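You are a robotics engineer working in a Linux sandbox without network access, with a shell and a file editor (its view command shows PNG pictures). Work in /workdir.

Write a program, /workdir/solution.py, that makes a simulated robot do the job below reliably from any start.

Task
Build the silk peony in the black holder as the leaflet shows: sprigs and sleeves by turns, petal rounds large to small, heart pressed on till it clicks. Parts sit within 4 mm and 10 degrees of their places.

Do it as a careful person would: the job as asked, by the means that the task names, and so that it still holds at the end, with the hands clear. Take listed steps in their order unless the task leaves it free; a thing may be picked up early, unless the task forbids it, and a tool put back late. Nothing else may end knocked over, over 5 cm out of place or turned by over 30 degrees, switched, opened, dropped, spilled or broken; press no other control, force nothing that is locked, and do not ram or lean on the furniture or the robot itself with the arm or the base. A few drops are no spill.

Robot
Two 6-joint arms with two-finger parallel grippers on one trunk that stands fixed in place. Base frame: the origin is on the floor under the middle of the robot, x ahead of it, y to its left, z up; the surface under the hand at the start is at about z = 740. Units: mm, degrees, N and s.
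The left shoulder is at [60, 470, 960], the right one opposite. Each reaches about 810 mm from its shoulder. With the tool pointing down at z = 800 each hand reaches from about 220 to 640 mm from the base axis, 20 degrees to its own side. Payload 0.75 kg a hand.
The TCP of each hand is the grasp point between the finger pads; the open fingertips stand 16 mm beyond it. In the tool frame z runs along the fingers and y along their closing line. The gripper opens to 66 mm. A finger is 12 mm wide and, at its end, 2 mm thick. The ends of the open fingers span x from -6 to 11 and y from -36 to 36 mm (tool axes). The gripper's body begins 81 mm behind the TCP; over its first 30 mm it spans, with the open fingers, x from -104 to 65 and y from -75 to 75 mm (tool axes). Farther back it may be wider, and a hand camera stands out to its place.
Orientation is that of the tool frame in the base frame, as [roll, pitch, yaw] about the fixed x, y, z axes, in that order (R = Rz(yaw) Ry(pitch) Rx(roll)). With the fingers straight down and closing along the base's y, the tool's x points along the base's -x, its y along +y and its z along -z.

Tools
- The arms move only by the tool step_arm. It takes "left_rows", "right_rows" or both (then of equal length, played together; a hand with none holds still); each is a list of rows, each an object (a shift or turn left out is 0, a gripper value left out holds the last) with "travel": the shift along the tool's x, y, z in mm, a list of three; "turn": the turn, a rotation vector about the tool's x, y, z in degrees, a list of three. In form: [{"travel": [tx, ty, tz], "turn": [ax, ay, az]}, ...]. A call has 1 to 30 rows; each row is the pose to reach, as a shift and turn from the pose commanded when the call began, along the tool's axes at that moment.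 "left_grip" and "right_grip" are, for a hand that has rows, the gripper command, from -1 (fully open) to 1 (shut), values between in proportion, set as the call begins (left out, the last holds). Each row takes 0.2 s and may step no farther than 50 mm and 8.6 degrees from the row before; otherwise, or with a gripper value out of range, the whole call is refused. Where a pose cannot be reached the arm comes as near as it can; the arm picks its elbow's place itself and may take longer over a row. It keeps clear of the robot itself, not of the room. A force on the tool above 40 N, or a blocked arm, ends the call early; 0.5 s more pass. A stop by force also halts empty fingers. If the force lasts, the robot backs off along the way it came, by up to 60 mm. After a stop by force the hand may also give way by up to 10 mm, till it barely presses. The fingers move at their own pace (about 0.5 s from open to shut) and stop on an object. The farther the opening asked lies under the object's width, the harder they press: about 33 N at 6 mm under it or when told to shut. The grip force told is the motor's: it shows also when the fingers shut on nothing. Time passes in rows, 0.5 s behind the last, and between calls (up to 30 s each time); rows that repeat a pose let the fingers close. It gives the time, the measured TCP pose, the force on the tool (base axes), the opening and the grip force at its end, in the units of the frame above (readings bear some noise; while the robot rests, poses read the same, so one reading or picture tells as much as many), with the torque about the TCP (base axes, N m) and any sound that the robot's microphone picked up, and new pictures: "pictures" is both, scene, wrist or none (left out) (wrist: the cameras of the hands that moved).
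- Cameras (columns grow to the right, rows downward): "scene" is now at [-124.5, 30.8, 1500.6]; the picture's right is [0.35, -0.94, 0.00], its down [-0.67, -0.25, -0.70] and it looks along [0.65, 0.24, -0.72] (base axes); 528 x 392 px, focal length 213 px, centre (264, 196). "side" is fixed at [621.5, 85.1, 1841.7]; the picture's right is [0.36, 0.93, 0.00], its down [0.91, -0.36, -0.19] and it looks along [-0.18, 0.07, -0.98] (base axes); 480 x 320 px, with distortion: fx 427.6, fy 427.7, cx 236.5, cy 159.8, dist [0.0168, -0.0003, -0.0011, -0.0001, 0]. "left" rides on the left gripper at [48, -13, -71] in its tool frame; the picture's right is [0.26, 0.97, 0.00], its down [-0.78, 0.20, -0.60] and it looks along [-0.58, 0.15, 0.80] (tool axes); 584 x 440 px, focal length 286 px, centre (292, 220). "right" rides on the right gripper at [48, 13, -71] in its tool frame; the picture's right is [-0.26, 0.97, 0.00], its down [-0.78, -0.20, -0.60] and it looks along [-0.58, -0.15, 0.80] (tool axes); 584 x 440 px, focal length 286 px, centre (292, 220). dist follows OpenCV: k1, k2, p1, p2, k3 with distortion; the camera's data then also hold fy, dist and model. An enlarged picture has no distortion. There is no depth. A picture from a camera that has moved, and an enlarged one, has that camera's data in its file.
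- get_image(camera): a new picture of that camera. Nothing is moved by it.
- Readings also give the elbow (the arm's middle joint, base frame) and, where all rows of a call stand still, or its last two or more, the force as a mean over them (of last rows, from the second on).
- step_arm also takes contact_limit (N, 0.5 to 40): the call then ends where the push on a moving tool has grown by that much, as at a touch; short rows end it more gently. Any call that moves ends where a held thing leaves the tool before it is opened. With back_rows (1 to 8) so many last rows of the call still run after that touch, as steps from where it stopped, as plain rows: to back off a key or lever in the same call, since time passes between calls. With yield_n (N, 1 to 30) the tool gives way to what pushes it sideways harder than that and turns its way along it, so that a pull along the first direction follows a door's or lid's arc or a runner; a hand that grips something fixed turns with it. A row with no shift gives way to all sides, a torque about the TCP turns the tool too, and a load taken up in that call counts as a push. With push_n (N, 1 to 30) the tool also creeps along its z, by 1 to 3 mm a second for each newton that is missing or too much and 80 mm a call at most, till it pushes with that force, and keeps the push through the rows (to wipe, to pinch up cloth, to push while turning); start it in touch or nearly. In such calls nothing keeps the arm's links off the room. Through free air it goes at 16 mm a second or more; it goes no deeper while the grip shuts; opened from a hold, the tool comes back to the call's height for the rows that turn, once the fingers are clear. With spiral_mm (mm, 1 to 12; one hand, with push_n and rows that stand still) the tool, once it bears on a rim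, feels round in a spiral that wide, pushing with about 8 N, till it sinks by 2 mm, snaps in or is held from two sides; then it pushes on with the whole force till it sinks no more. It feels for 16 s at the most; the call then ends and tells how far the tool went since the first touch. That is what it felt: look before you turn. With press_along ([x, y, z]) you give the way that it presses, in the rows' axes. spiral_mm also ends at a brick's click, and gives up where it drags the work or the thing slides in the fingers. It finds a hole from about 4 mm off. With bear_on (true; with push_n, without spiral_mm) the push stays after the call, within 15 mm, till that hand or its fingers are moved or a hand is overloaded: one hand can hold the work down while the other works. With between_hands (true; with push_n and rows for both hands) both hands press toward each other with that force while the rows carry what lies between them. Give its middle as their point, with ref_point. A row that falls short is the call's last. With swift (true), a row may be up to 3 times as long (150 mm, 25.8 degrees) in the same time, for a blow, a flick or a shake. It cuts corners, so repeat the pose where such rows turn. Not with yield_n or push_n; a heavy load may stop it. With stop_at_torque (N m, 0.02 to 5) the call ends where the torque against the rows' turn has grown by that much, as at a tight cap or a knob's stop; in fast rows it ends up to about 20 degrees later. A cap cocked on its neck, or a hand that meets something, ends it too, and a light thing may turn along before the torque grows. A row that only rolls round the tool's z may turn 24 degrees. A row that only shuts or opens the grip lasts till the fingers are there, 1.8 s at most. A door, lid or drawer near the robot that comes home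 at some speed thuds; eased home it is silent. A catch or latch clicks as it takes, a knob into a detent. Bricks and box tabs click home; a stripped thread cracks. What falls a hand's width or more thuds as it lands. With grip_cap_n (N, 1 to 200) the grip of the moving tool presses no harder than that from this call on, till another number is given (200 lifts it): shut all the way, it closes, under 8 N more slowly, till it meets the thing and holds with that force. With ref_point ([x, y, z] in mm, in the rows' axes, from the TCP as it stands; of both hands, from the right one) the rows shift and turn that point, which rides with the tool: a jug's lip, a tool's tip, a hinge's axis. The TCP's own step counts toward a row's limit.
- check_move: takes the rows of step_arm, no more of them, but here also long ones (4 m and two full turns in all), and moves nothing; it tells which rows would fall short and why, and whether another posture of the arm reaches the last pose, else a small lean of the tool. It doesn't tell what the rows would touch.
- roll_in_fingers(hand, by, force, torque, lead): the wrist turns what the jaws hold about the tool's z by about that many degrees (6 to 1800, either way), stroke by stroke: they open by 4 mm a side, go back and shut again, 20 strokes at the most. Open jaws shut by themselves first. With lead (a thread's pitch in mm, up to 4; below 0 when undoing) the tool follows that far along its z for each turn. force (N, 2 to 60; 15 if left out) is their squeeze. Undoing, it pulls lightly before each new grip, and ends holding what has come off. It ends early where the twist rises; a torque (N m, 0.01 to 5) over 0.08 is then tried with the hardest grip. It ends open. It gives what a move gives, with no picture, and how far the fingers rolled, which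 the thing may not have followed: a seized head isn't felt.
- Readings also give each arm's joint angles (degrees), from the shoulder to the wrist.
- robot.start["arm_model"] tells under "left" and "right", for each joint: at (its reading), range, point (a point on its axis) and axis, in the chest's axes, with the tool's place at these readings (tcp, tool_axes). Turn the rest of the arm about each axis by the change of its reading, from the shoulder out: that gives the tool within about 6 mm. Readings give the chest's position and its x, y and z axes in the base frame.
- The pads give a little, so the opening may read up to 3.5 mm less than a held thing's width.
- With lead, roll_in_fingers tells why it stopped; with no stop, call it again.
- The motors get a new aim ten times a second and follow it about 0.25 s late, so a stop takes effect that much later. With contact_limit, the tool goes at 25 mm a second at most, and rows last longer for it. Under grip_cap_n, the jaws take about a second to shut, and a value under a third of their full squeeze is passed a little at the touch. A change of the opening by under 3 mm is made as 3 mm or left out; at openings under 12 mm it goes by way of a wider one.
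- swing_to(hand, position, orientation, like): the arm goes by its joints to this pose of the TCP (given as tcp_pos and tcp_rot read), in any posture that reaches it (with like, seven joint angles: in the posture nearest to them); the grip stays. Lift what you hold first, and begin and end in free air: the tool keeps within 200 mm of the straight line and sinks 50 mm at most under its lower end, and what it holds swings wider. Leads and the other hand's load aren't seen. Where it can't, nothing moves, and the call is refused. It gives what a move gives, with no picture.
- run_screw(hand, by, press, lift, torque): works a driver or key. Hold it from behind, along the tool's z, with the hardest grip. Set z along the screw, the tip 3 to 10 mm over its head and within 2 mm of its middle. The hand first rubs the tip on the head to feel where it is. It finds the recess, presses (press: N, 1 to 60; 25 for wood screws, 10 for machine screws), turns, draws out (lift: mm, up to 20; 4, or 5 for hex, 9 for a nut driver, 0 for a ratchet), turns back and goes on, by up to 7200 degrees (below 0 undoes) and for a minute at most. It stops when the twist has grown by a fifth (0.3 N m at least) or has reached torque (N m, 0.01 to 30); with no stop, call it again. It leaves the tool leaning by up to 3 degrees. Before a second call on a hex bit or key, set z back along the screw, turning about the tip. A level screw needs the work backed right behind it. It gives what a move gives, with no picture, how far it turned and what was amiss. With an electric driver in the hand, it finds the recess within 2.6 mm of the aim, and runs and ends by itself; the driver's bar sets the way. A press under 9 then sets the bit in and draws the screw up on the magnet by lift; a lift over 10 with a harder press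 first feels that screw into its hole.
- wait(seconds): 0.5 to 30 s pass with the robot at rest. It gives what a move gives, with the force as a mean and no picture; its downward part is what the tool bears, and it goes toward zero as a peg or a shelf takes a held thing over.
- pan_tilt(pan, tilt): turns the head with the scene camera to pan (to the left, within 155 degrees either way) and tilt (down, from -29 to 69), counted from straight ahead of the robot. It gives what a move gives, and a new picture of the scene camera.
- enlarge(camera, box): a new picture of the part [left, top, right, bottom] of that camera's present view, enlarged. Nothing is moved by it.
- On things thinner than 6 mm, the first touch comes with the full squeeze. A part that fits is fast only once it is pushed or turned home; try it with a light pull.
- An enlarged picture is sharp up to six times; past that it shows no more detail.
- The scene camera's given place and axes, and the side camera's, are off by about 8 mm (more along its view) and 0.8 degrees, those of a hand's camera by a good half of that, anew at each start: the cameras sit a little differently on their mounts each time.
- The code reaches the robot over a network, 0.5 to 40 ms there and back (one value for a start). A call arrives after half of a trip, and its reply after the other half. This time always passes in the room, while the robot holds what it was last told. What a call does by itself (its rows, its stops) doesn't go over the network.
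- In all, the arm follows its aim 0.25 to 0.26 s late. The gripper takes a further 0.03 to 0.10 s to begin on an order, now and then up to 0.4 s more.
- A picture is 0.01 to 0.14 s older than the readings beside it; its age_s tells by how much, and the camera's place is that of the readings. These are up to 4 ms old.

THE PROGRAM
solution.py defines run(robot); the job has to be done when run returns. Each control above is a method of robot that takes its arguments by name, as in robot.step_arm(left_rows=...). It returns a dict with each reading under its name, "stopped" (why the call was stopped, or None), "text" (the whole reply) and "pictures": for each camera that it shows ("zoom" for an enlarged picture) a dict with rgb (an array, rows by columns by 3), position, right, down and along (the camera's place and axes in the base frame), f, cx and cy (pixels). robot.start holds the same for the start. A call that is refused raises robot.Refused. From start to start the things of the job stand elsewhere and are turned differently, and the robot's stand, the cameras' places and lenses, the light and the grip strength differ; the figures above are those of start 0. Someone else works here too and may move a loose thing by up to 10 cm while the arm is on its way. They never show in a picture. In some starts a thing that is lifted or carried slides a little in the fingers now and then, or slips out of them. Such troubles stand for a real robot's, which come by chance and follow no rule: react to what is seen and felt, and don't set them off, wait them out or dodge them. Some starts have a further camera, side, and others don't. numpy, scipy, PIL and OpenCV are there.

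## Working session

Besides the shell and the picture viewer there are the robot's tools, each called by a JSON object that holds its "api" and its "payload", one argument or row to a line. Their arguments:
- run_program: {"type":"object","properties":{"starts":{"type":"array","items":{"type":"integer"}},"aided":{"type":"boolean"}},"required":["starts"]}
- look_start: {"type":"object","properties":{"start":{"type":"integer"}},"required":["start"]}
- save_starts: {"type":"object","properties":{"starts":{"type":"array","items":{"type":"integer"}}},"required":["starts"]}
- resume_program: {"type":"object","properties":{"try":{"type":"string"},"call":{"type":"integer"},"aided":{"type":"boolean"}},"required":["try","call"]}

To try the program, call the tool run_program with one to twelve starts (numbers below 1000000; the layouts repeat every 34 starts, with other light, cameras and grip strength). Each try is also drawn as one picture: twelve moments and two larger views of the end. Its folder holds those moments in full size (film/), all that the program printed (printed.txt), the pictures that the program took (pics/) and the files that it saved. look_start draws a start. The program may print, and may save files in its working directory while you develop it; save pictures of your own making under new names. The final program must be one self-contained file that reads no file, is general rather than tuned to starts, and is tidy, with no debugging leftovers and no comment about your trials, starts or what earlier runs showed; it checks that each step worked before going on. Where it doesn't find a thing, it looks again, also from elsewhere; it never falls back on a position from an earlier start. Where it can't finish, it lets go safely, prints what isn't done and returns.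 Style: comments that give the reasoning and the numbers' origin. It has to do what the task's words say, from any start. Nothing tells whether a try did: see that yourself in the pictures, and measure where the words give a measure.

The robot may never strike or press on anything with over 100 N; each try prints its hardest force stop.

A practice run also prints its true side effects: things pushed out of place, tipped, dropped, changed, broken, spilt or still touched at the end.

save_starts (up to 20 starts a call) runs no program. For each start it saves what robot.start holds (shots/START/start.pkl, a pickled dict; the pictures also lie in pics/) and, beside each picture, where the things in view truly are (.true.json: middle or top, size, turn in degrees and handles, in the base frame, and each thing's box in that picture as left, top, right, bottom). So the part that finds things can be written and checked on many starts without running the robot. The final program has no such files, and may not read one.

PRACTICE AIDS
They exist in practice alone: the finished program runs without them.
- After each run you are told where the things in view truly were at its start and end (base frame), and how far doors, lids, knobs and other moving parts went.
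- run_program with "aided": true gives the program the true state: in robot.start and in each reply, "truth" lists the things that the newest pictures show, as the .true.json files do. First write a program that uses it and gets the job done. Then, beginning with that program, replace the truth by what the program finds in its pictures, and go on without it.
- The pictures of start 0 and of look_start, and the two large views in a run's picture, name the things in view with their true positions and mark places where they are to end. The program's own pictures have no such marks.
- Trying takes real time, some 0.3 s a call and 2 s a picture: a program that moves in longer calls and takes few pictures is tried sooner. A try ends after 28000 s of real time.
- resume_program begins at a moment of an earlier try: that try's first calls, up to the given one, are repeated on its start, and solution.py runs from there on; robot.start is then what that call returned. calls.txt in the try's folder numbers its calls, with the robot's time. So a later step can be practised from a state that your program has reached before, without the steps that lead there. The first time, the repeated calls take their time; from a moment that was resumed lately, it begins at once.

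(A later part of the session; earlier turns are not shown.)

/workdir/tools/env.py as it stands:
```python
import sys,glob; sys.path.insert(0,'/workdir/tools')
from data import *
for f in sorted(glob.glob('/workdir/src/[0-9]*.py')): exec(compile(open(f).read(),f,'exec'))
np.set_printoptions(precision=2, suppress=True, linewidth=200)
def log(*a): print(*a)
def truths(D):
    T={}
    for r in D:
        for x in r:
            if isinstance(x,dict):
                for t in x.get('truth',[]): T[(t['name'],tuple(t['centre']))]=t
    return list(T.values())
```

```bash
cd /workdir && cat src/30_survey.py
```

```text
# ------------------------------------------------------------------ the kit
# Sizes in mm, measured on the parts. Every part but the heart has a 5 mm hole through its hub.

CUP_HEIGHT = {122: 13, 112: 23, 98: 28, 84: 29, 70: 27, 56: 23, 42: 19}                 # by the round's width
CUP_RED = {122: 0.06, 112: 0.21, 98: 0.41, 84: 0.67, 70: 1.1, 56: 1.44, 42: 1.2}        # Colours.red near its hub
HUB_HEIGHT = {"round": 7, "sprig": 8.5, "sleeve": 22, "calyx": 12, "stamen": 7, "heart": 16, "holder": 40, "stem": 62}
HUB_RADIUS = {"round": 6.5, "sprig": 6.5, "sleeve": 5.5, "calyx": 6.5, "stamen": 6.5, "heart": 6, "stem": 5.5}
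STEM_REST, TIP = TABLE + 17, TABLE + 246        # heights of the stem on its rest, and of its tip once it stands


class Part:
    """A thing on the table. top is the upper middle of its hub, yaw the direction of its length."""

    def __init__(self, kind, top, yaw=0.0, width=0):
        self.kind, self.top, self.yaw, self.width = kind, np.array(top, float), yaw, width
        self.axis = UP

    def __str__(self):
        return f"{self.width} mm petal round" if self.width else self.kind

    def lying(self):
        return self.axis[2] < 0.7

    def moved(self, spot, swing):
        """The same part on a spot of the table, turned by swing; lying as it lay, or else upright."""
        part = Part(self.kind, spot + UP * HUB_HEIGHT[self.kind], self.yaw + swing, self.width)
        if self.lying():
            part.axis = turn([0, 0, swing]) @ self.axis
            part.top = spot + UP * HUB_RADIUS[self.kind] + part.axis * HUB_HEIGHT[self.kind]
        return part

    def discs(self):
        """What it takes up, as upright cylinders: middle, radius and height of the top."""
        top = self.top
        if self.kind == "round":
            return [(top, self.width / 2, top[2] - 7 + CUP_HEIGHT[self.width])]
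        if self.kind == "sprig":
            return [(top, 6.5, top[2])] + [(top + way * along * heading(self.yaw), radius, top[2] + 3) for way in (-1, 1)
                                          for along, radius in ((11, 3), (17, 6), (26, 12), (38, 16), (50, 13), (62, 7))]
        if self.kind == "holder":
            return [(top, 30, top[2]), (top, 50, TABLE + 14)]
        radius, height = {"sleeve": (5.5, 0), "calyx": (16, 0), "stamen": (11, 9), "heart": (8, 0), "stem": (6, 174)}[self.kind]
        if self.lying():
            return [(top - self.axis * along, radius, top[2] + radius) for along in range(-height, HUB_HEIGHT[self.kind], 4)]
        return [(top, radius, top[2] + height)]


# ------------------------------------------------------------------- colours

class Colours:
    """Logarithmic brightness and colour ratios against the table's own colour, which takes out the light's cast."""

    # Hue (the angle of blue/green over red/green) from, to, and least strength of each material.
    KINDS = {"green": (-155, -116, 0.25), "lime": (-116, -92, 0.17), "gold": (-92, -65, 0.42),
             "wood": (-65, -35, 0.2), "pink": (-5, 55, 0.07)}

    def __init__(self, rgb, white, blur=1.0):
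        level = np.log((cv2.GaussianBlur(rgb.astype(np.float32), (0, 0), blur) + 6) / (white + 6)).astype(np.float32)
        self.light = level[..., 1]
        self.red, self.blue = level[..., 0] - level[..., 1], level[..., 2] - level[..., 1]
        self.hue, self.strength = np.degrees(np.arctan2(self.blue, self.red)), np.hypot(self.red, self.blue)

    def __getitem__(self, kind):
        low, high, strength = self.KINDS[kind]
        return (self.hue > low) & (self.hue < high) & (self.strength > strength)


def disc(radius, inner=-1.0):
    """A disc or ring with soft edges; radii in pixels."""
    span = np.arange(-np.ceil(radius), np.ceil(radius) + 1)
    distance = np.hypot(span[:, None], span)
    return (np.clip(radius + 0.5 - distance, 0, 1) * np.clip(distance + 0.5 - inner, 0, 1)).astype(np.float32)


def mean_over(image, kernel):
    return cv2.filter2D(image.astype(np.float32), -1, kernel / kernel.sum(), borderType=cv2.BORDER_REPLICATE)


def grown(mask, radius):
    return cv2.distanceTransform((~mask).astype(np.uint8), cv2.DIST_L2, 5) <= radius


def peaks(score, least, apart):
    """Row and column of the local maxima above least, best first."""
    found = []
    cells = np.argwhere((score > least) & (score == ndimage.maximum_filter(score, 3)))
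    for cell in sorted(cells, key=lambda c: -score[tuple(c)]):
        if all(norm(cell - other) > apart for other in found):
            found.append(cell)
    return found


def blobs(mask, least):
    """The cells of each connected patch of at least so many, largest first."""
    labels = ndimage.label(mask, np.ones((3, 3)))[0]
    found = [np.column_stack(cells) for cells in ndimage.value_indices(labels, ignore_value=0).values()]
    return sorted((cells for cells in found if len(cells) >= least), key=len, reverse=True)


class Chart:
    """A level plane as a grid, rows along x and columns along y, on which pictures are seen from straight above."""

    def __init__(self, low, high, z, step=1.0):
        self.low, self.step = at_height(low, z), step
        x, y = np.meshgrid(np.arange(low[0], high[0], step), np.arange(low[1], high[1], step), indexing="ij")
        self.points, self.shape = np.stack([x, y, np.full(x.shape, z)], -1), x.shape

    def point(self, cell):
        return self.low + self.step * np.r_[cell, 0]

    def cell(self, points):
        return (np.asarray(points)[..., :2] - self.low[:2]) / self.step

    def index(self, points):
        return tuple(np.moveaxis(np.clip(np.rint(self.cell(points)), 0, np.array(self.shape) - 1).astype(int), -1, 0))

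    def draw(self, views):
        """The pictures, which share one eye, blended; and where there is any."""
        total, weights = np.zeros(self.shape + (3,), np.float32), np.zeros(self.shape, np.float32)
        for view in views:
            pixel = view.pixel(self.points).astype(np.float32)
            weight = np.clip(np.minimum(pixel, view.size - 1 - pixel).min(-1), 0, 30) * view.clear(pixel)
            total += cv2.remap(view.rgb.astype(np.float32), pixel, None, cv2.INTER_LINEAR) * weight[..., None]
            weights += weight
        return total / np.maximum(weights, 1e-6)[..., None], weights > 0

    def outline(self, points, eye=None):
        """Mask of the convex outline of points in space, as it appears from eye, or from straight above."""
        if eye is not None:
            points = eye + (points - eye) * (self.low[2] - eye[2]) / np.minimum(points[:, 2:] - eye[2], -10)
        corners = cv2.convexHull(np.rint(self.cell(points)[:, ::-1] * 16).astype(np.int32))
        return cv2.fillConvexPoly(np.zeros(self.shape, np.uint8), corners, 1, shift=4) > 0


def circle(middle, radius, count=24):
    angles = np.arange(count) * 2 * np.pi / count
    return middle + radius * np.column_stack([np.cos(angles), np.sin(angles), np.zeros(count)])


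def cylinder(middle, radius, low, high):
    return np.r_[circle(at_height(middle, low), radius), circle(at_height(middle, high), radius)]


# -------------------------------------------------------------------- survey

class Survey:
    """The parts that the pictures of one eye show, found by colour and shape on a 1 mm chart of the table."""

    def __init__(self, views, white, flower=None):
        self.chart = chart = Chart((190, -480), (890, 680), TABLE + 7)
        self.eye = views[0].place
        rgb, self.seen = chart.draw(views)
        self.colours = colours = Colours(rgb, white)
        if flower is not None:
            self.seen &= ~chart.outline(flower, self.eye)
        # The leaflets show flowers too. They, and the wall, are bright and bluer than the table.
        paper = self.seen & (colours.blue - colours.red > 0.075) & (colours.strength < 0.25) & (colours.light > -0.45)
        self.paper = np.zeros(chart.shape, bool)
        for cells in blobs(~grown(~paper, 1), 5000):
            self.paper[tuple(cells.T)] = True
        self.paper = ndimage.binary_fill_holes(~grown(~grown(self.paper, 25), 22))
        self.open = self.seen & ~self.paper
        self.green = colours["green"] & self.open
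        self.parts = []
        for find in (self.find_rounds, self.find_holder, self.find_sprigs, self.find_stem, self.find_small):
            self.parts += find()

    def point(self, cell, z):
        """The point at height z that appears in this cell."""
        way = self.chart.point(cell) - self.eye
        return self.eye + way * (z - self.eye[2]) / way[2]

    def find_rounds(self):
        """Pale green hubs in pink. The width is taken across the line of sight, where the cup's height does not add."""
        colours, chart, rounds = self.colours, self.chart, []
        around = mean_over(colours["pink"], disc(18, 12))
        score = mean_over(colours["lime"] | colours["green"], disc(6.5)) * (around > 0.6) * self.open
        for cell in peaks(score, 0.3, 25):
            top = self.point(cell, TABLE + 7)
            pink = np.median(colours.red[chart.index(circle(top, 16))])
            away = azimuth_of(top - self.eye)
            cup = ndimage.label(~grown(~grown(colours.red > min(0.5 * pink, 0.45), 2), 2))[0]
            cells = np.argwhere(cup == np.bincount(cup[chart.index(circle(top, 16))], minlength=2)[1:].argmax() + 1) - cell
            along, across = cells @ heading(away)[:2], cells @ heading(away + 90)[:2]
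            across = across[abs(along - 10) < 16]
            if len(across):
                width = 2 * min(-across.min(), across.max()) if abs(across.min() + across.max()) > 20 else np.ptp(across)
                width = min(CUP_RED, key=lambda w: abs(w + 2 - width) / 10 + abs(np.log((abs(pink) + 0.1) / (CUP_RED[w] + 0.1))) / 0.2)
                rounds.append(Part("round", top, width=width))
        return rounds

    def find_holder(self):
        """The brass ring in black."""
        colours = self.colours
        black = (colours.light < -0.8) & (colours.strength < 0.25)
        score = mean_over(colours["gold"], disc(11.5, 6)) * (mean_over(black, disc(28, 16)) > 0.7) * self.open
        return [Part("holder", self.point(cell, TABLE + 40)) for cell in peaks(score, 0.25, 50)[:1]]

    def find_sprigs(self):
        """Two leaves, about 60 by 30 mm each, that stand out from what is round them."""
        shape = np.zeros((161, 161), np.uint8)
        for column in (42, 118):
            cv2.ellipse(shape, (column, 80), (29, 13), 0, 0, 360, 1, -1)
        kernel = shape / shape.sum()
        band = grown(shape > 0, 11) & ~grown(shape > 0, 5)
        kernel = (kernel - 0.7 * band / band.sum()).astype(np.float32)
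        yaws = np.arange(0, 180, 4.0)
        kernels = [ndimage.rotate(kernel, yaw - 90, reshape=False, order=1) for yaw in yaws]
        scores = np.array([cv2.filter2D(self.green.astype(np.float32), -1, turned) for turned in kernels])
        sprigs = []
        for row, column in peaks(scores.max(0), 0.62, 24):
            best = scores[:, row, column].argmax()
            if (np.pad(self.green, 80)[row:row + 161, column:column + 161] * kernels[best]).sum() > 0.6:    # leaves not yet taken
                sprigs.append(Part("sprig", self.point((row, column), TABLE + 7) + 1.5 * UP, yaws[best]))
                for middle, radius, top in sprigs[-1].discs():
                    self.green &= ~self.chart.outline(cylinder(middle, radius + 4, TABLE, top), self.eye)
        return sprigs

    def find_stem(self):
        """The one long green thing. Its thick foot counts as its hub."""
        thin = self.open & (self.colours.red < -0.1) & (self.colours.blue < -0.1) & grown(self.green, 12)
        for cells in blobs(grown(thin, 4), 1500):
            way = np.linalg.svd(cells - cells.mean(0), full_matrices=False)[2][0]
            along = cells @ way
            if np.ptp(along) > 170 and (cells @ [way[1], -way[0]]).std() < 7:
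                if along.mean() < (along.min() + along.max()) / 2:
                    way, along = -way, -along
                end = self.point(cells.mean(0) + way * (along.max() - 4 - along.mean()), STEM_REST)
                stem = Part("stem", end - np.r_[way, 0] * HUB_HEIGHT["stem"])
                stem.axis = -np.r_[way, 0]
                for middle, radius, top in stem.discs():
                    self.green &= ~self.chart.outline(cylinder(middle, radius + 3, top - 12, top), self.eye)
                return [stem]
        return []

    def find_small(self):
        colours, found = self.colours, []
        free = self.open & ~grown(colours["pink"] & (colours.strength > 0.15), 3)
        for part in self.parts:
            if part.kind in ("round", "holder"):
                free &= ~self.chart.outline(cylinder(part.top, 16, TABLE, part.top[2]), self.eye)
        for kind, mask in (("stamen", colours["gold"]), ("heart", colours["lime"] & (colours.strength > 0.4))):
            score = mean_over(mask & free, disc(9))
            for cell in peaks(score, 0.35, 30)[:1]:
                found.append(Part(kind, at_height(self.point(cell, TABLE + 10), TABLE + HUB_HEIGHT[kind])))
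                self.green &= ~self.chart.outline(circle(self.chart.point(cell), 10))
        for cells in blobs(~grown(~(self.green & free), 1), 70):
            kind = "calyx" if np.linalg.svd(cells - cells.mean(0), compute_uv=False)[1] / np.sqrt(len(cells)) > 4.6 else "sleeve"
            height = HUB_HEIGHT[kind]
            found.append(Part(kind, at_height(self.point(cells.mean(0), TABLE + height / 2), TABLE + height)))
        return found
```

```bash
cd /workdir && cat src/35_close.py src/40_calibrate.py src/50_room.py; cat tools/pics.py tools/l.sh tools/b2.sh tools/ed.py
```

```text
# ------------------------------------------------------------ close pictures

def summit(score, cell, span):
    """The middle of the peak at cell, to a fraction of a cell."""
    near = score[cell[0] - span:cell[0] + span + 1, cell[1] - span:cell[1] + span + 1]
    return np.array(cell) - span + ndimage.center_of_mass(np.maximum(near - 0.9 * near.max(), 0))


def match_hole(view, white, part, window, middle, pivot=(0, 0, 0)):
    """A dark spot in a ring of the part's colour, within window mm of middle: its pixel and how clear it is.

    The picture is drawn onto the hub's face (level, or turned by pivot), where the hole is round again."""
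    step = 0.25 if window < 15 else 0.4
    chart, turned = Chart(middle - window - 18, middle + window + 18, middle[2], step), turn(pivot)
    chart.points = middle + (chart.points - middle) @ turned.T
    rgb, seen = chart.draw([view])
    colours = Colours(rgb, white, 0.3 / step)
    hole, rim = (6, 10.5) if part.kind == "holder" else (2.5, 5.2)
    ring = disc(rim / step, (hole + 0.5) / step)
    dark = mean_over(colours.light, disc((hole - 0.2) / step))
    score = mean_over(colours.light, ring) - dark
    red, blue = mean_over(colours.red, ring), mean_over(colours.blue, ring)
    if part.kind == "round":
        cup = mean_over(colours.red, disc(17 / step, 12 / step))
        fits = (blue < -0.08) & (red < cup - 0.04)
        if view.place[2] > middle[2] + 30:      # from above the cup lies all round it, and its colour tells the rounds apart
            fits &= abs(np.log((abs(cup) + 0.2) / (CUP_RED[part.width] + 0.2))) < 0.3
    elif part.kind in ("holder", "stamen"):
        fits = (blue < -0.3) & (red > 0)
    else:
        fits = (blue < -0.2) & (red < (0.05 if part.kind == "heart" else -0.15))
    # An edge or a shadow is dark on one side only; a hole is darker than every side of its ring.
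    smooth, reach = cv2.GaussianBlur(colours.light, (0, 0), 0.7 / step), (hole + rim) / 2 / step
    least = np.min([ndimage.shift(smooth, way[:2], order=0, mode="nearest") for way in circle(0, reach, 8)], 0) - dark
    fits &= (least > 0.08) & ~grown(~seen, rim / step) & (norm(chart.points - middle) < window)
    if not fits.any():
        return None, 0
    cell = np.unravel_index(np.where(fits, score + least, 0).argmax(), chart.shape)
    return view.pixel(middle + turned @ (chart.point(summit(score, cell, int(1.5 / step))) - middle)), (score + least)[cell]


def find_hole(view, white, part, window):
    """Pixel of the hole in the top of a standing part; None unless the view looks well down on it."""
    if view.shows(part.top) and unit(part.top - view.place)[2] < -0.6:
        return match_hole(view, white, part, window, part.top)[0]
    return None


def find_tip(view, white, tip, window, length):
    """Pixel of the wire's tip in a level view: length mm of green, 4.2 mm wide and chamfered to 2.2, with none round it."""
    step, across = 0.1, unit(np.cross(tip - view.place, UP))
    span = np.arange(-window - 10, window + 10, step)
    points = tip + span[:, None, None] * UP + span[:, None] * across
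    colours = Colours(cv2.remap(view.rgb, view.pixel(points).astype(np.float32), None, cv2.INTER_LINEAR), white, 1.5)
    green = np.clip(np.minimum(-colours.red, -colours.blue) / 0.25, 0, 1)
    side, up = np.meshgrid(*[np.arange(-80, 81) * step] * 2)
    outside = np.maximum(abs(side) - np.clip(1.1 - 0.4 * up, 1.1, 2.1), up)
    wire, air = (outside < 0) & (up > -length), (outside > 0) & (outside < 1.5) & (up > -length)
    score = mean_over(green, wire.astype(np.float32)) - mean_over(green, air.astype(np.float32))
    cell = np.unravel_index(np.where(norm(points - tip) < window, score, 0).argmax(), score.shape)
    if score[cell] < 0.45:
        return None
    return view.pixel(tip + (span[0] + step * summit(score, cell, 5)) @ np.array([UP, across]))


def triangulate(views, pixels):
    """The point that the views show in these pixels, and how far it is from the farthest of their rays."""
    places, rays = np.array([view.place for view in views]), np.array([view.ray(pixel) for view, pixel in zip(views, pixels)])
    across = np.eye(3) - np.einsum("ki,kj->kij", rays, rays)
    point = np.linalg.solve(across.sum(0), np.einsum("kij,kj->i", across, places))
    return point, norm(np.einsum("kij,kj->ki", across, point - places)).max()


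# Outlines of the small parts: radius at each height.
PROFILE = {"sleeve": ((5.5, 0), (5.5, 22)), "stem": ((4.5, 0), (5.5, 2), (5.5, 60), (4.5, 62)), "stamen": ((6.5, 0), (11.2, 14.5), (10.4, 15.8)),
           "heart": ((6, 0), (8.2, 11), (8.2, 13.4), (5.8, 15.6), (3, 16.6), (0, 17))}


def fit_outline(views, white, part):
    """Top and axis of a small part, however it lies, from its outline in several views; and the mean miss in mm."""
    shape = np.concatenate([circle(UP * (height - HUB_HEIGHT[part.kind] / 2), radius) for radius, height in PROFILE[part.kind]])
    middle, ways, reaches, centres = part.top - part.axis * HUB_HEIGHT[part.kind] / 2, circle(0, 1)[:, :2], [], []
    for view in views:
        colours, scale = Colours(view.rgb, white, 1.5), view.focal / view.depth(middle)
        mask = {"stamen": colours["gold"], "heart": colours["lime"] & (colours.strength > 0.4)}.get(part.kind, colours["green"])
        mask = ~grown(~grown(mask, 0.7 * scale), 0.7 * scale)
        if part.kind == "stem":         # without its wire
            mask &= grown(~grown(~mask, 3.5 * scale), 5 * scale)
        patches = [cells[:, ::-1] for cells in blobs(mask, 50 * scale ** 2)]
        if not patches:
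            return None, None, np.inf
        pixels = min(patches, key=lambda pixels: norm(pixels.mean(0) - view.pixel(middle)))
        reaches.append((pixels @ ways.T).max(0))
        centres.append(pixels.mean(0))
    middle = triangulate(views, centres)[0]

    def misses(values):
        points = values[:3] + shape @ turn([*values[3:], 0]).T
        return np.concatenate([((view.pixel(points) @ ways.T).max(0) - reach) * view.depth(middle) / view.focal
                               for view, reach in zip(views, reaches)])

    fits = [least_squares(misses, np.r_[middle, start[:2]], loss="soft_l1", f_scale=0.4, x_scale=[1, 1, 1, 5, 5], ftol=1e-3)
            for start in [np.ones(2), np.array([178, 1]), *circle(0, 90, 6)]]
    best = min(fits, key=lambda fit: fit.cost)
    axis = turn([*best.x[3:], 0])[:, 2]
    if part.kind in ("sleeve", "stem") and axis @ (part.axis + 0.1 * UP) < 0:       # their ends are alike
        axis = -axis
    return best.x[:3] + axis * HUB_HEIGHT[part.kind] / 2, axis, abs(best.fun).mean()


# --------------------------------------------------------------- calibration

FINGER_CORNERS = np.array([[8.7, -32.8, 15.2], [8.7, 32.8, 15.2]])     # the open pads' corners nearest the camera


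def find_fingers(arm, views):
    """The fingers are what is dark in all pictures. Gives their mask and the pixels of their tips' corners."""
    bright = np.sort([view.rgb[..., 1] for view in views], 0)[-2].astype(np.float32)
    limit = 0.25 * np.median(bright[:100]) + 0.75 * np.percentile(bright, 12)
    labels = ndimage.label(bright < 1.3 * limit)[0]
    nominal = View(arm.robot.start["pictures"][arm.side], *arm.mount)
    covered, corners = np.zeros(bright.shape, bool), []
    for corner in FINGER_CORNERS:
        cells = np.argwhere(np.isin(labels, labels[-60:, :120] if corner[1] < 0 else labels[-60:, -120:]) & (labels > 0))
        covered[tuple(cells.T)] = True
        way = unit(nominal.pixel(corner + [1, -np.sign(corner[1]), 1]) - nominal.pixel(corner))
        cells = cells[norm(cells[:, ::-1] - nominal.pixel(corner)) < 70]
        rough = cells[(cells[:, ::-1] @ way).argmax(), ::-1]
        # Eight times enlarged, the outline at half brightness gives the corner to a fraction of a pixel.
        patch = cv2.resize(cv2.getRectSubPix(bright, (13, 13), rough.astype(float).tolist()), None, fx=8, fy=8, interpolation=cv2.INTER_CUBIC)
        inside = (np.argwhere(patch < np.percentile(patch, (8, 70)).mean())[:, ::-1] - 51.5) / 8
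        corners.append(rough + inside[inside @ way > (inside @ way).max() - 0.3].mean(0) + 0.6 * way)
    return grown(covered, 3), np.array(corners)


def adjust(arms, scene, parts, sightings):
    """Bundle adjustment of both arms' errors, the scene camera's and the hubs' places to all sightings of the hubs."""
    # How far off each may be: joint offsets, foot and hand camera of each arm, scene camera, hubs.
    spread = np.r_[np.tile(np.repeat([3, 3, 5, 0.7, 6, 0.6], 3), 2), np.repeat([8, 0.8], 3),
                   np.ravel([[30, 30, 0.1 if part.kind in ("round", "holder") else 6] for part in parts])]
    guess = np.r_[np.zeros(42), np.ravel([part.top for part in parts])]
    columns = [[np.array(column) for column in zip(*seen)] for seen in sightings]

    def misses(values):
        tops, out = values[42:].reshape(-1, 3), [(values - guess) / spread]
        for number, (arm, (which, pixels, focal, joints)) in enumerate(zip(arms + [None], columns)):
            if arm:
                errors = values[18 * number:18 * number + 18]
                place, axes = arm.camera(joints, errors)
                hand = View(arm.robot.start["pictures"][arm.side], *arm.camera_on_hand(errors))
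                out.append((hand.pixel(FINGER_CORNERS) - arm.corners).ravel() * 2)
            else:
                place, axes = scene[0] + values[36:39], (turn(values[39:42]) @ scene[1])[None]
            local = ((tops[which] - place)[:, None] @ axes)[:, 0]
            out.append((focal[:, None] * local[:, :2] / local[:, 2:] - pixels).ravel() * 2)     # good to half a pixel
        return np.concatenate(out)

    start = np.r_[arms[0].errors, arms[1].errors, guess[36:]]
    values = least_squares(misses, start, loss="soft_l1", x_scale=spread, ftol=1e-4).x
    values = least_squares(misses, values, loss="cauchy", x_scale=spread, ftol=1e-4).x
    return values, np.median(abs(misses(values)[len(values):])) / 2


def study_poses(arm, marks, count):
    """Joint angles, as unlike each other as can be, that point the camera at the marks from well above the things."""
    found, sight = [], arm.mount[1] @ unit([0, -0.25, 1])
    for mark, swing, tilt, cant, distance in itertools.product(marks, (-70, -35, 0, 35, 70), (-20, -5, 10), (-18, 0, 18), (210, 330)):
        axes = lean(azimuth_of(mark - SHOULDER[arm.side]) + swing, tilt) @ turn([cant, 0, 0])
        tcp = mark - axes @ (sight * distance + arm.mount[0])
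        joints, hull = arm.solve(tcp, axes), tcp + np.r_[BODY, [PAD]] @ axes.T
        if (joints is not None and 30 < joints[2] < 140 and abs(joints[3]) < 70 and joints[4] > 25 and (axes @ sight)[2] < -0.8
                and hull[:, 0].max() < 570 and hull[:, 2].min() > TABLE + 85 and tcp[0] > 260):
            found.append(joints)
    found = np.array(found)
    scaled, chosen = found / found.std(0), [0]
    while len(chosen) < count:
        chosen.append(norm(scaled[:, None] - scaled[chosen]).min(1).argmax())
    rest, tour = list(found[chosen]), [arm.joints()]
    while rest:
        tour.append(rest.pop(norm(np.array(rest) - tour[-1]).argmin()))
    return tour[1:]


def table_colour(views):
    """Most of the middle of the table is bare."""
    drawn = [Chart((340, -250), (640, 450), TABLE, 8).draw([view]) for view in views]
    return np.median(np.concatenate([rgb[seen] for rgb, seen in drawn]), 0)


# ---------------------------------------------------------- keeping the hands clear

PAD = np.array([3.7, 0.0, 15.3])        # middle of the fingertips' 10 mm wide end, as the hand cameras show it
FLOWER_RADIUS = 72                      # half a sprig


def finger_points(opening):
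    """Points on the fingers, which widen by 16 and 12 degrees and thicken from 10 mm behind their ends on."""
    return np.array([[x, way * (opening / 2 + thick), PAD[2] - back] for back in (0, 3, 6, 10, 15, 20, 27, 35, 45, 55)
                     for x in np.linspace(-1.4 - 0.29 * back, 8.9 + 0.22 * back, 4)
                     for thick in (0, 2.5 + 0.35 * max(0, back - 10)) for way in (-1, 1)])


# The gripper's body is a cross: the fingers' rail along y, and a narrower part along x.
BODY = np.array([[x, y, z] for x in np.linspace(-104, 65, 8) for y in np.linspace(-75, 75, 7) for z in (-81, -112, -145)
                 if abs(y) < 30 or abs(x) < 35] + [[48, -13, -62], [48, 13, -62]])


def arm_points(arm, joints, hand):
    """The hand's points (tool axes) and points round the forearm in the base frame, for each set of joint angles."""
    tcp, axes, wrist, elbow = true_chain(arm.side, np.atleast_2d(joints), arm.errors)
    spine = wrist[:, None] + (elbow - wrist)[:, None] * np.linspace(0, 0.8, 9)[:, None]
    forearm = (spine[:, :, None] + 40 * np.r_[np.eye(3), -np.eye(3)]).reshape(len(tcp), -1, 3)
    return np.concatenate([tcp[:, None] + hand @ axes.transpose(0, 2, 1), forearm], 1)


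class Room:
    """How high things stand on the table, cell by cell of the survey's chart."""

    def __init__(self, survey):
        self.chart = chart = survey.chart
        colours = survey.colours
        bare = survey.open & (colours.strength < 0.14) & (colours.light > -0.7)
        even = (abs(colours.blue - colours.red) < 0.08) & (ndimage.gaussian_gradient_magnitude(colours.light, 1.5) < 0.02)
        self.table = chart.outline(chart.points[tuple(blobs(~grown(~(bare & even), 6), 1)[0].T)])
        other = self.table & survey.open & ~bare
        for part in survey.parts:
            for middle, radius, top in part.discs():
                other &= ~chart.outline(cylinder(middle, radius + 5, TABLE, top + 4), survey.eye)
        # Bare wood is the flat pin board or the stem's rest; what else is there is taken to be 40 mm high.
        self.fixed = np.where(grown(~grown(~other, 2), 3), TABLE + 9, TABLE)
        self.fixed[other & grown(~grown(~(other & ~colours["wood"]), 5), 20)] = TABLE + 40
        for cells in blobs(survey.paper, 3000):
            sheet = np.zeros(chart.shape, bool)
            sheet[tuple(cells.T)] = True
            if (colours.strength[sheet] > 0.3).mean() > 0.004:      # printed, so no wall: 235 mm high, leaning back a little
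                self.fixed = np.maximum(self.fixed, TABLE + np.minimum(5 * np.cumsum(sheet, 0) * sheet, 235))
        self.fixed[[0, -1]] = self.fixed[:, [0, -1]] = TABLE

    def heights(self, discs):
        heights = self.fixed.astype(np.float32)
        for middle, radius, top in discs:
            mask = self.chart.outline(circle(middle, radius))
            heights[mask] = np.maximum(heights[mask], top)
        return Heights(self.chart, heights)


class Heights:
    def __init__(self, chart, heights):
        self.chart, self.exact = chart, heights
        self.wide = cv2.dilate(heights, (disc(16) > 0.5).astype(np.uint8))     # nothing slips between points 25 mm apart

    def gap(self, points, exact=False):
        """Least height of the points over what stands below them, or distance from the robot's trunk."""
        gaps = points[..., 2] - (self.exact if exact else self.wide)[self.chart.index(points)]
        trunk = np.maximum(points[..., 0] - 80, abs(points[..., 1]) - 300)
        beam = np.maximum(points[..., 0] - 140, points[..., 2] - 990)       # it carries the shoulders
        return np.min([gaps, trunk, beam], 0).min(-1)


def clearance(arm, other, heights):
    """A function that gives, for sets of joint angles, the arm's room to the things and to the other arm."""
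    hand = np.r_[BODY, finger_points(arm.opening())[::5], arm.load]
    obstacle = cKDTree(arm_points(other, other.joints(), np.r_[BODY, finger_points(other.opening()), other.load])[0])

    def room_at(joints):
        points = arm_points(arm, joints, hand)
        return np.minimum(heights.gap(points), obstacle.query(points, distance_upper_bound=80)[0].min(-1) - 15)

    return room_at


def plan_path(start, goal, room_at):
    """Corners in joint space of a free way from start to goal, by random trees from both ends; None if none is found."""

    def advance(a, b):
        # A rising arm sags up to 20 mm under its command, so 35 mm are kept; near an end, where it is slow, less.
        joints = np.linspace(a, b, int(abs(b - a).max() / 2) + 2)
        from_end = np.minimum(norm(joints[:, :3] - start[:3]), norm(joints[:, :3] - goal[:3]))
        free = (room_at(joints) > np.minimum(5 + 2 * from_end, 35)) | (from_end < 2.5)
        return b if free.all() else joints[max(0, free.argmin() - 2)]

    def grow(tree, target):
        way = min(tree, key=lambda way: norm((way[-1] - target) * weights))
        tree.append(way + [advance(way[-1], target)])
        return tree[-1]

    def shorten(way):
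        corners = [way[0]]
        while len(way) > 1:
            way = way[next((k for k in range(len(way) - 1, 1, -1) if advance(way[0], way[k]) is way[k]), 1):]
            corners.append(way[0])
        return corners

    random, weights = np.random.default_rng(0), np.array([1, 1, 1, 0.3, 0.5, 0.2])
    if advance(start, goal) is goal:
        return [goal]
    trees, ways = ([[start]], [[goal]]), []
    for count in range(600):
        target = start + (goal - start) * random.uniform() + random.normal(size=6) * [15, 20, 20, 5, 10, 5]
        first = grow(trees[count % 2], np.clip(target, np.r_[JOINT_LOW[:4], 15, JOINT_LOW[5]], JOINT_HIGH))
        second = grow(trees[1 - count % 2], first[-1])
        if second[-1] is first[-1]:
            ways.append(shorten(second + first[-2::-1] if count % 2 else first + second[-2::-1]))
            if len(ways) == 8:
                break
    return min(ways, key=lambda way: norm(np.diff(way, axis=0) * weights).sum())[1:] if ways else None


# -------------------------------------------------------------------- grasps

# Height of the fingertips over the part's underside, its width there, the opening to come down with, and the squeeze.
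# The calyx's sepals leave only the top of its hub free. The stamen ring is held by its filaments.
GRIP = {"round": (3.8, 13, 21, 200), "sprig": (3.5, 13, 22, 200), "sleeve": (11, 11, 24, 200), "calyx": (8.5, 13, 18, 200),
        "stamen": (8, 21, 33, 10), "heart": (11, 16, 27, 200), "stem": (52, 11, 36, 200)}
OUTSIDE = {42: (11, 40, 54, 10), 56: (14, 54, 66, 10)}      # the two smallest cups leave no room for fingers round their hubs


class Grasp:
    """The fingers close level, leaning by tilt toward yaw; their point offset (tool axes) comes to point."""

    def __init__(self, part, yaw, tilt):
        self.yaw, self.tilt, self.axes = yaw, tilt, lean(yaw, tilt)
        self.height, self.width, self.opening, self.force = OUTSIDE.get(part.width, GRIP[part.kind])
        axis, self.point = part.axis, part.top - part.axis * (HUB_HEIGHT[part.kind] - self.height)
        if part.lying():                # the fingertips reach past its axis, as far as the table lets them
            self.offset = PAD - [0, 0, 7 if part.kind == "stem" and self.point[2] > STEM_REST - 4 else 2]
            if part.kind == "sleeve" and axis @ self.axes[:, 2] > 0:
                axis = -axis
        else:                           # the lower corner of a leaning fingertip stays close to that height
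            drop = 0.7 if part.kind == "calyx" else 1.8
            self.offset = PAD + [np.sign(tilt) * np.clip(5.2 - drop / max(abs(np.sin(np.radians(tilt))), 0.1), 0, 3), 0, 0]
        self.tcp = self.point - self.axes @ self.offset
        self.up = unit(self.axes.T @ axis * [1, 0, 1])      # the part's axis and the middle of its underside, in tool axes
        self.foot = self.offset - self.up * self.height

    def upright(self, yaw):
        """Tool axes that hold the part upright."""
        return lean(yaw, np.degrees(np.arctan2(-self.up[0], -self.up[2])))


# usage: pics.py run cols scale camera from to [rot]
exec(open('/workdir/tools/env.py').read())
run,cols,sc,cam=sys.argv[1],int(sys.argv[2]),float(sys.argv[3]),sys.argv[4]
sel=set()
for a in sys.argv[5].split(','):
    a=[int(v) for v in a.split('-')]; sel|=set(range(a[0],a[-1]+1))
gain=float(sys.argv[6]) if len(sys.argv)>6 else 1
ims=[]
for r in load(run):
    if r[0] in('enlarge','get_image') and r[1] in sel and cam in('any',r[2]['camera']):
        p=list(r[3]['pictures'].values())[0]; I=p['rgb']
        if p['down'][2]>0.3 and abs(p['along'][2])<.7: I=I[::-1,::-1]
        I=np.clip(I*gain,0,255).astype(np.uint8); cv2.putText(I,str(r[1]),(4,28),0,1,(255,255,0),2); ims.append(I)
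sheet(ims,cols,scale=sc); print(len(ims))
cd /workdir; grep -v -e survey -e travel -e calibrated -e '^  *[-0-9]' ${4:+-E -e "$4"} runs/${3:-$(ls runs | tail -1)}/log.txt | cut -c1-${2:-200} | tail -n ${1:-60}
cd /workdir; cat src/[0-9]*.py src/dev_head.py "$@" > solution.py; python3 -m py_compile solution.py
def sub(path,*pairs):
    path='/workdir/src/'+path; s=open(path).read()
    for a,b in zip(pairs[::2],pairs[1::2]):
        assert s.count(a)==1,(s.count(a),a[:70]); s=s.replace(a,b)
    open(path,'w').write(s)
def between(path,a,b,new):
    path='/workdir/src/'+path; s=open(path).read(); assert s.count(a)==1,(s.count(a),a)
    i=s.index(a); j=s.index(b,i+1) if b else len(s); open(path,'w').write(s[:i]+new+s[j:])
```

```bash
cd /workdir && sh tools/l.sh 50 190 038_start5; python3 tools/pics.py 038_start5 4 0.55 any 800-970
```

```text
847 1120s down [-1.98  1.92 -0.61] [-0.59 -0.09  0.36] [2.2 4.5 5.2 4.  4.9 5.1 6.6 4.8 4.6 5.7]
848 1121s gripped 70 mm petal round 11.8 -56.24452636143469 24 [-0.42 -0.   -0.91] [ 9.2 -0.  18. ]
853 1131s watch [(25, 205), (105, 205)]
857 1142s sight 70 mm petal round tip [-0.27  0.02  0.59] 1.01 hole [ 2.95 -1.49  0.56] 0.28
867 1150s above 4 [ 0.28 -0.06 -2.91]
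868 1151s enter [ 0.37 -0.17 -0.91] [12.8, -11.1, 2.6]
869 1151s enter [-0.3  -0.04  0.28] [12.1, -10.4, 3.2]
870 1152s enter [-0.1  -0.05  2.18] [12.0, -10.6, 3.0]
871 1153s enter [ 0.69 -0.79  6.29] [12.9, -11.0, 3.4]
877 1158s led 38.5 [-0.75  0.33 34.78]
886 1174s inspect 56 mm petal round [393.5  -40.41 746.93] [-0.21  0.19 -0.06] 0.20311751475869513
896 1182s down [ 1.01 -1.04  3.93] [-0.15  0.14  0.52] [ 3.   2.1  3.9  4.4  3.6  5.   4.5  4.2  1.7 -0.7]
897 1184s gripped 56 mm petal round 50.2 -41.83306425059991 24 [-0.41 -0.   -0.91] [ 5.2 -0.  23.8]
902 1191s watch [(20, 205), (100, 205)]
906 1202s sight 56 mm petal round tip [-0.55 -0.13  0.44] 0.35 hole [ 1.06 -0.77  0.98] 0.18
923 1216s above 11 [ 0.42  0.05 -2.56]
924 1217s enter [-0.14  0.7  -2.99] [2.1, -2.5, 0.2]
925 1217s enter [-0.83  0.43 -0.62] [8.1, -8.4, 3.9]
926 1218s enter [-0.61  0.2   2.39] [9.7, -8.9, 3.7]
927 1219s enter [-0.01 -0.45  6.51] [10.1, -10.0, 4.2]
931 1222s led 26.0 [-0.89  0.37 24.76]
934 1230s relocate 42 mm petal round right [372.  -4. 747.] 89.77865898940976
940 1240s inspect 42 mm petal round [465.99 -68.19 745.8 ] [ 0.39 -0.68 -1.2 ] 0.0017092409834246383
948 1248s down [ 0.39 -0.22  2.82] [ 0.31 -0.64 -0.01] [3.3 3.6 4.4 4.2 3.6 3.9 3.  1.1]
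949 1249s gripped 42 mm petal round 38.4 44.77865898940977 18 [-0.32 -0.   -0.95] [ 5.44 -0.   21.75]
959 1262s down [0.25 0.64 1.09] [ 1.1  -0.79  0.22] [4.3 5.  5.7 3.3 4.4 3.7 4.5 3.7]
967 1276s TROUBLE the 42 mm petal round is not where it was
984 1293s TROUBLE the 42 mm petal round is not where it was
1001 1310s TROUBLE the 42 mm petal round is not where it was
1018 1327s TROUBLE the 42 mm petal round is not where it was
1018 1327s GAVE UP the 42 mm petal round is not where it was
1019 1332s DONE
1019 1332s Traceback (most recent call last):
  File "solution.py", line 1437, in guarded
    try: f(Rec(robot))
         ~^^^^^^^^^^^^
  File "solution.py", line 1456, in main
    log('DONE'); probe(B)
                 ~~~~~^^^
  File "solution.py", line 1441, in probe
    ~~~~~~~~^^^^^^^^^^^^^^^^^^^^^^^^^^^^^^^^^^^^^^^^^^^^^^^^^^^^^^^
    corners = plan_path(arm.joints(), joints, self.room_for(arm, heights))
  File "solution.py", line 865, in plan_path
    if advance(start, goal) is goal:
       ~~~~~~~^^^^^^^^^^^^^
  File "solution.py", line 847, in advance
    joints = np.linspace(a, b, int(abs(b - a).max() / 2) + 2)
                                       ~~^~~
TypeError: unsupported operand type(s) for -: 'NoneType' and 'float'

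19
```

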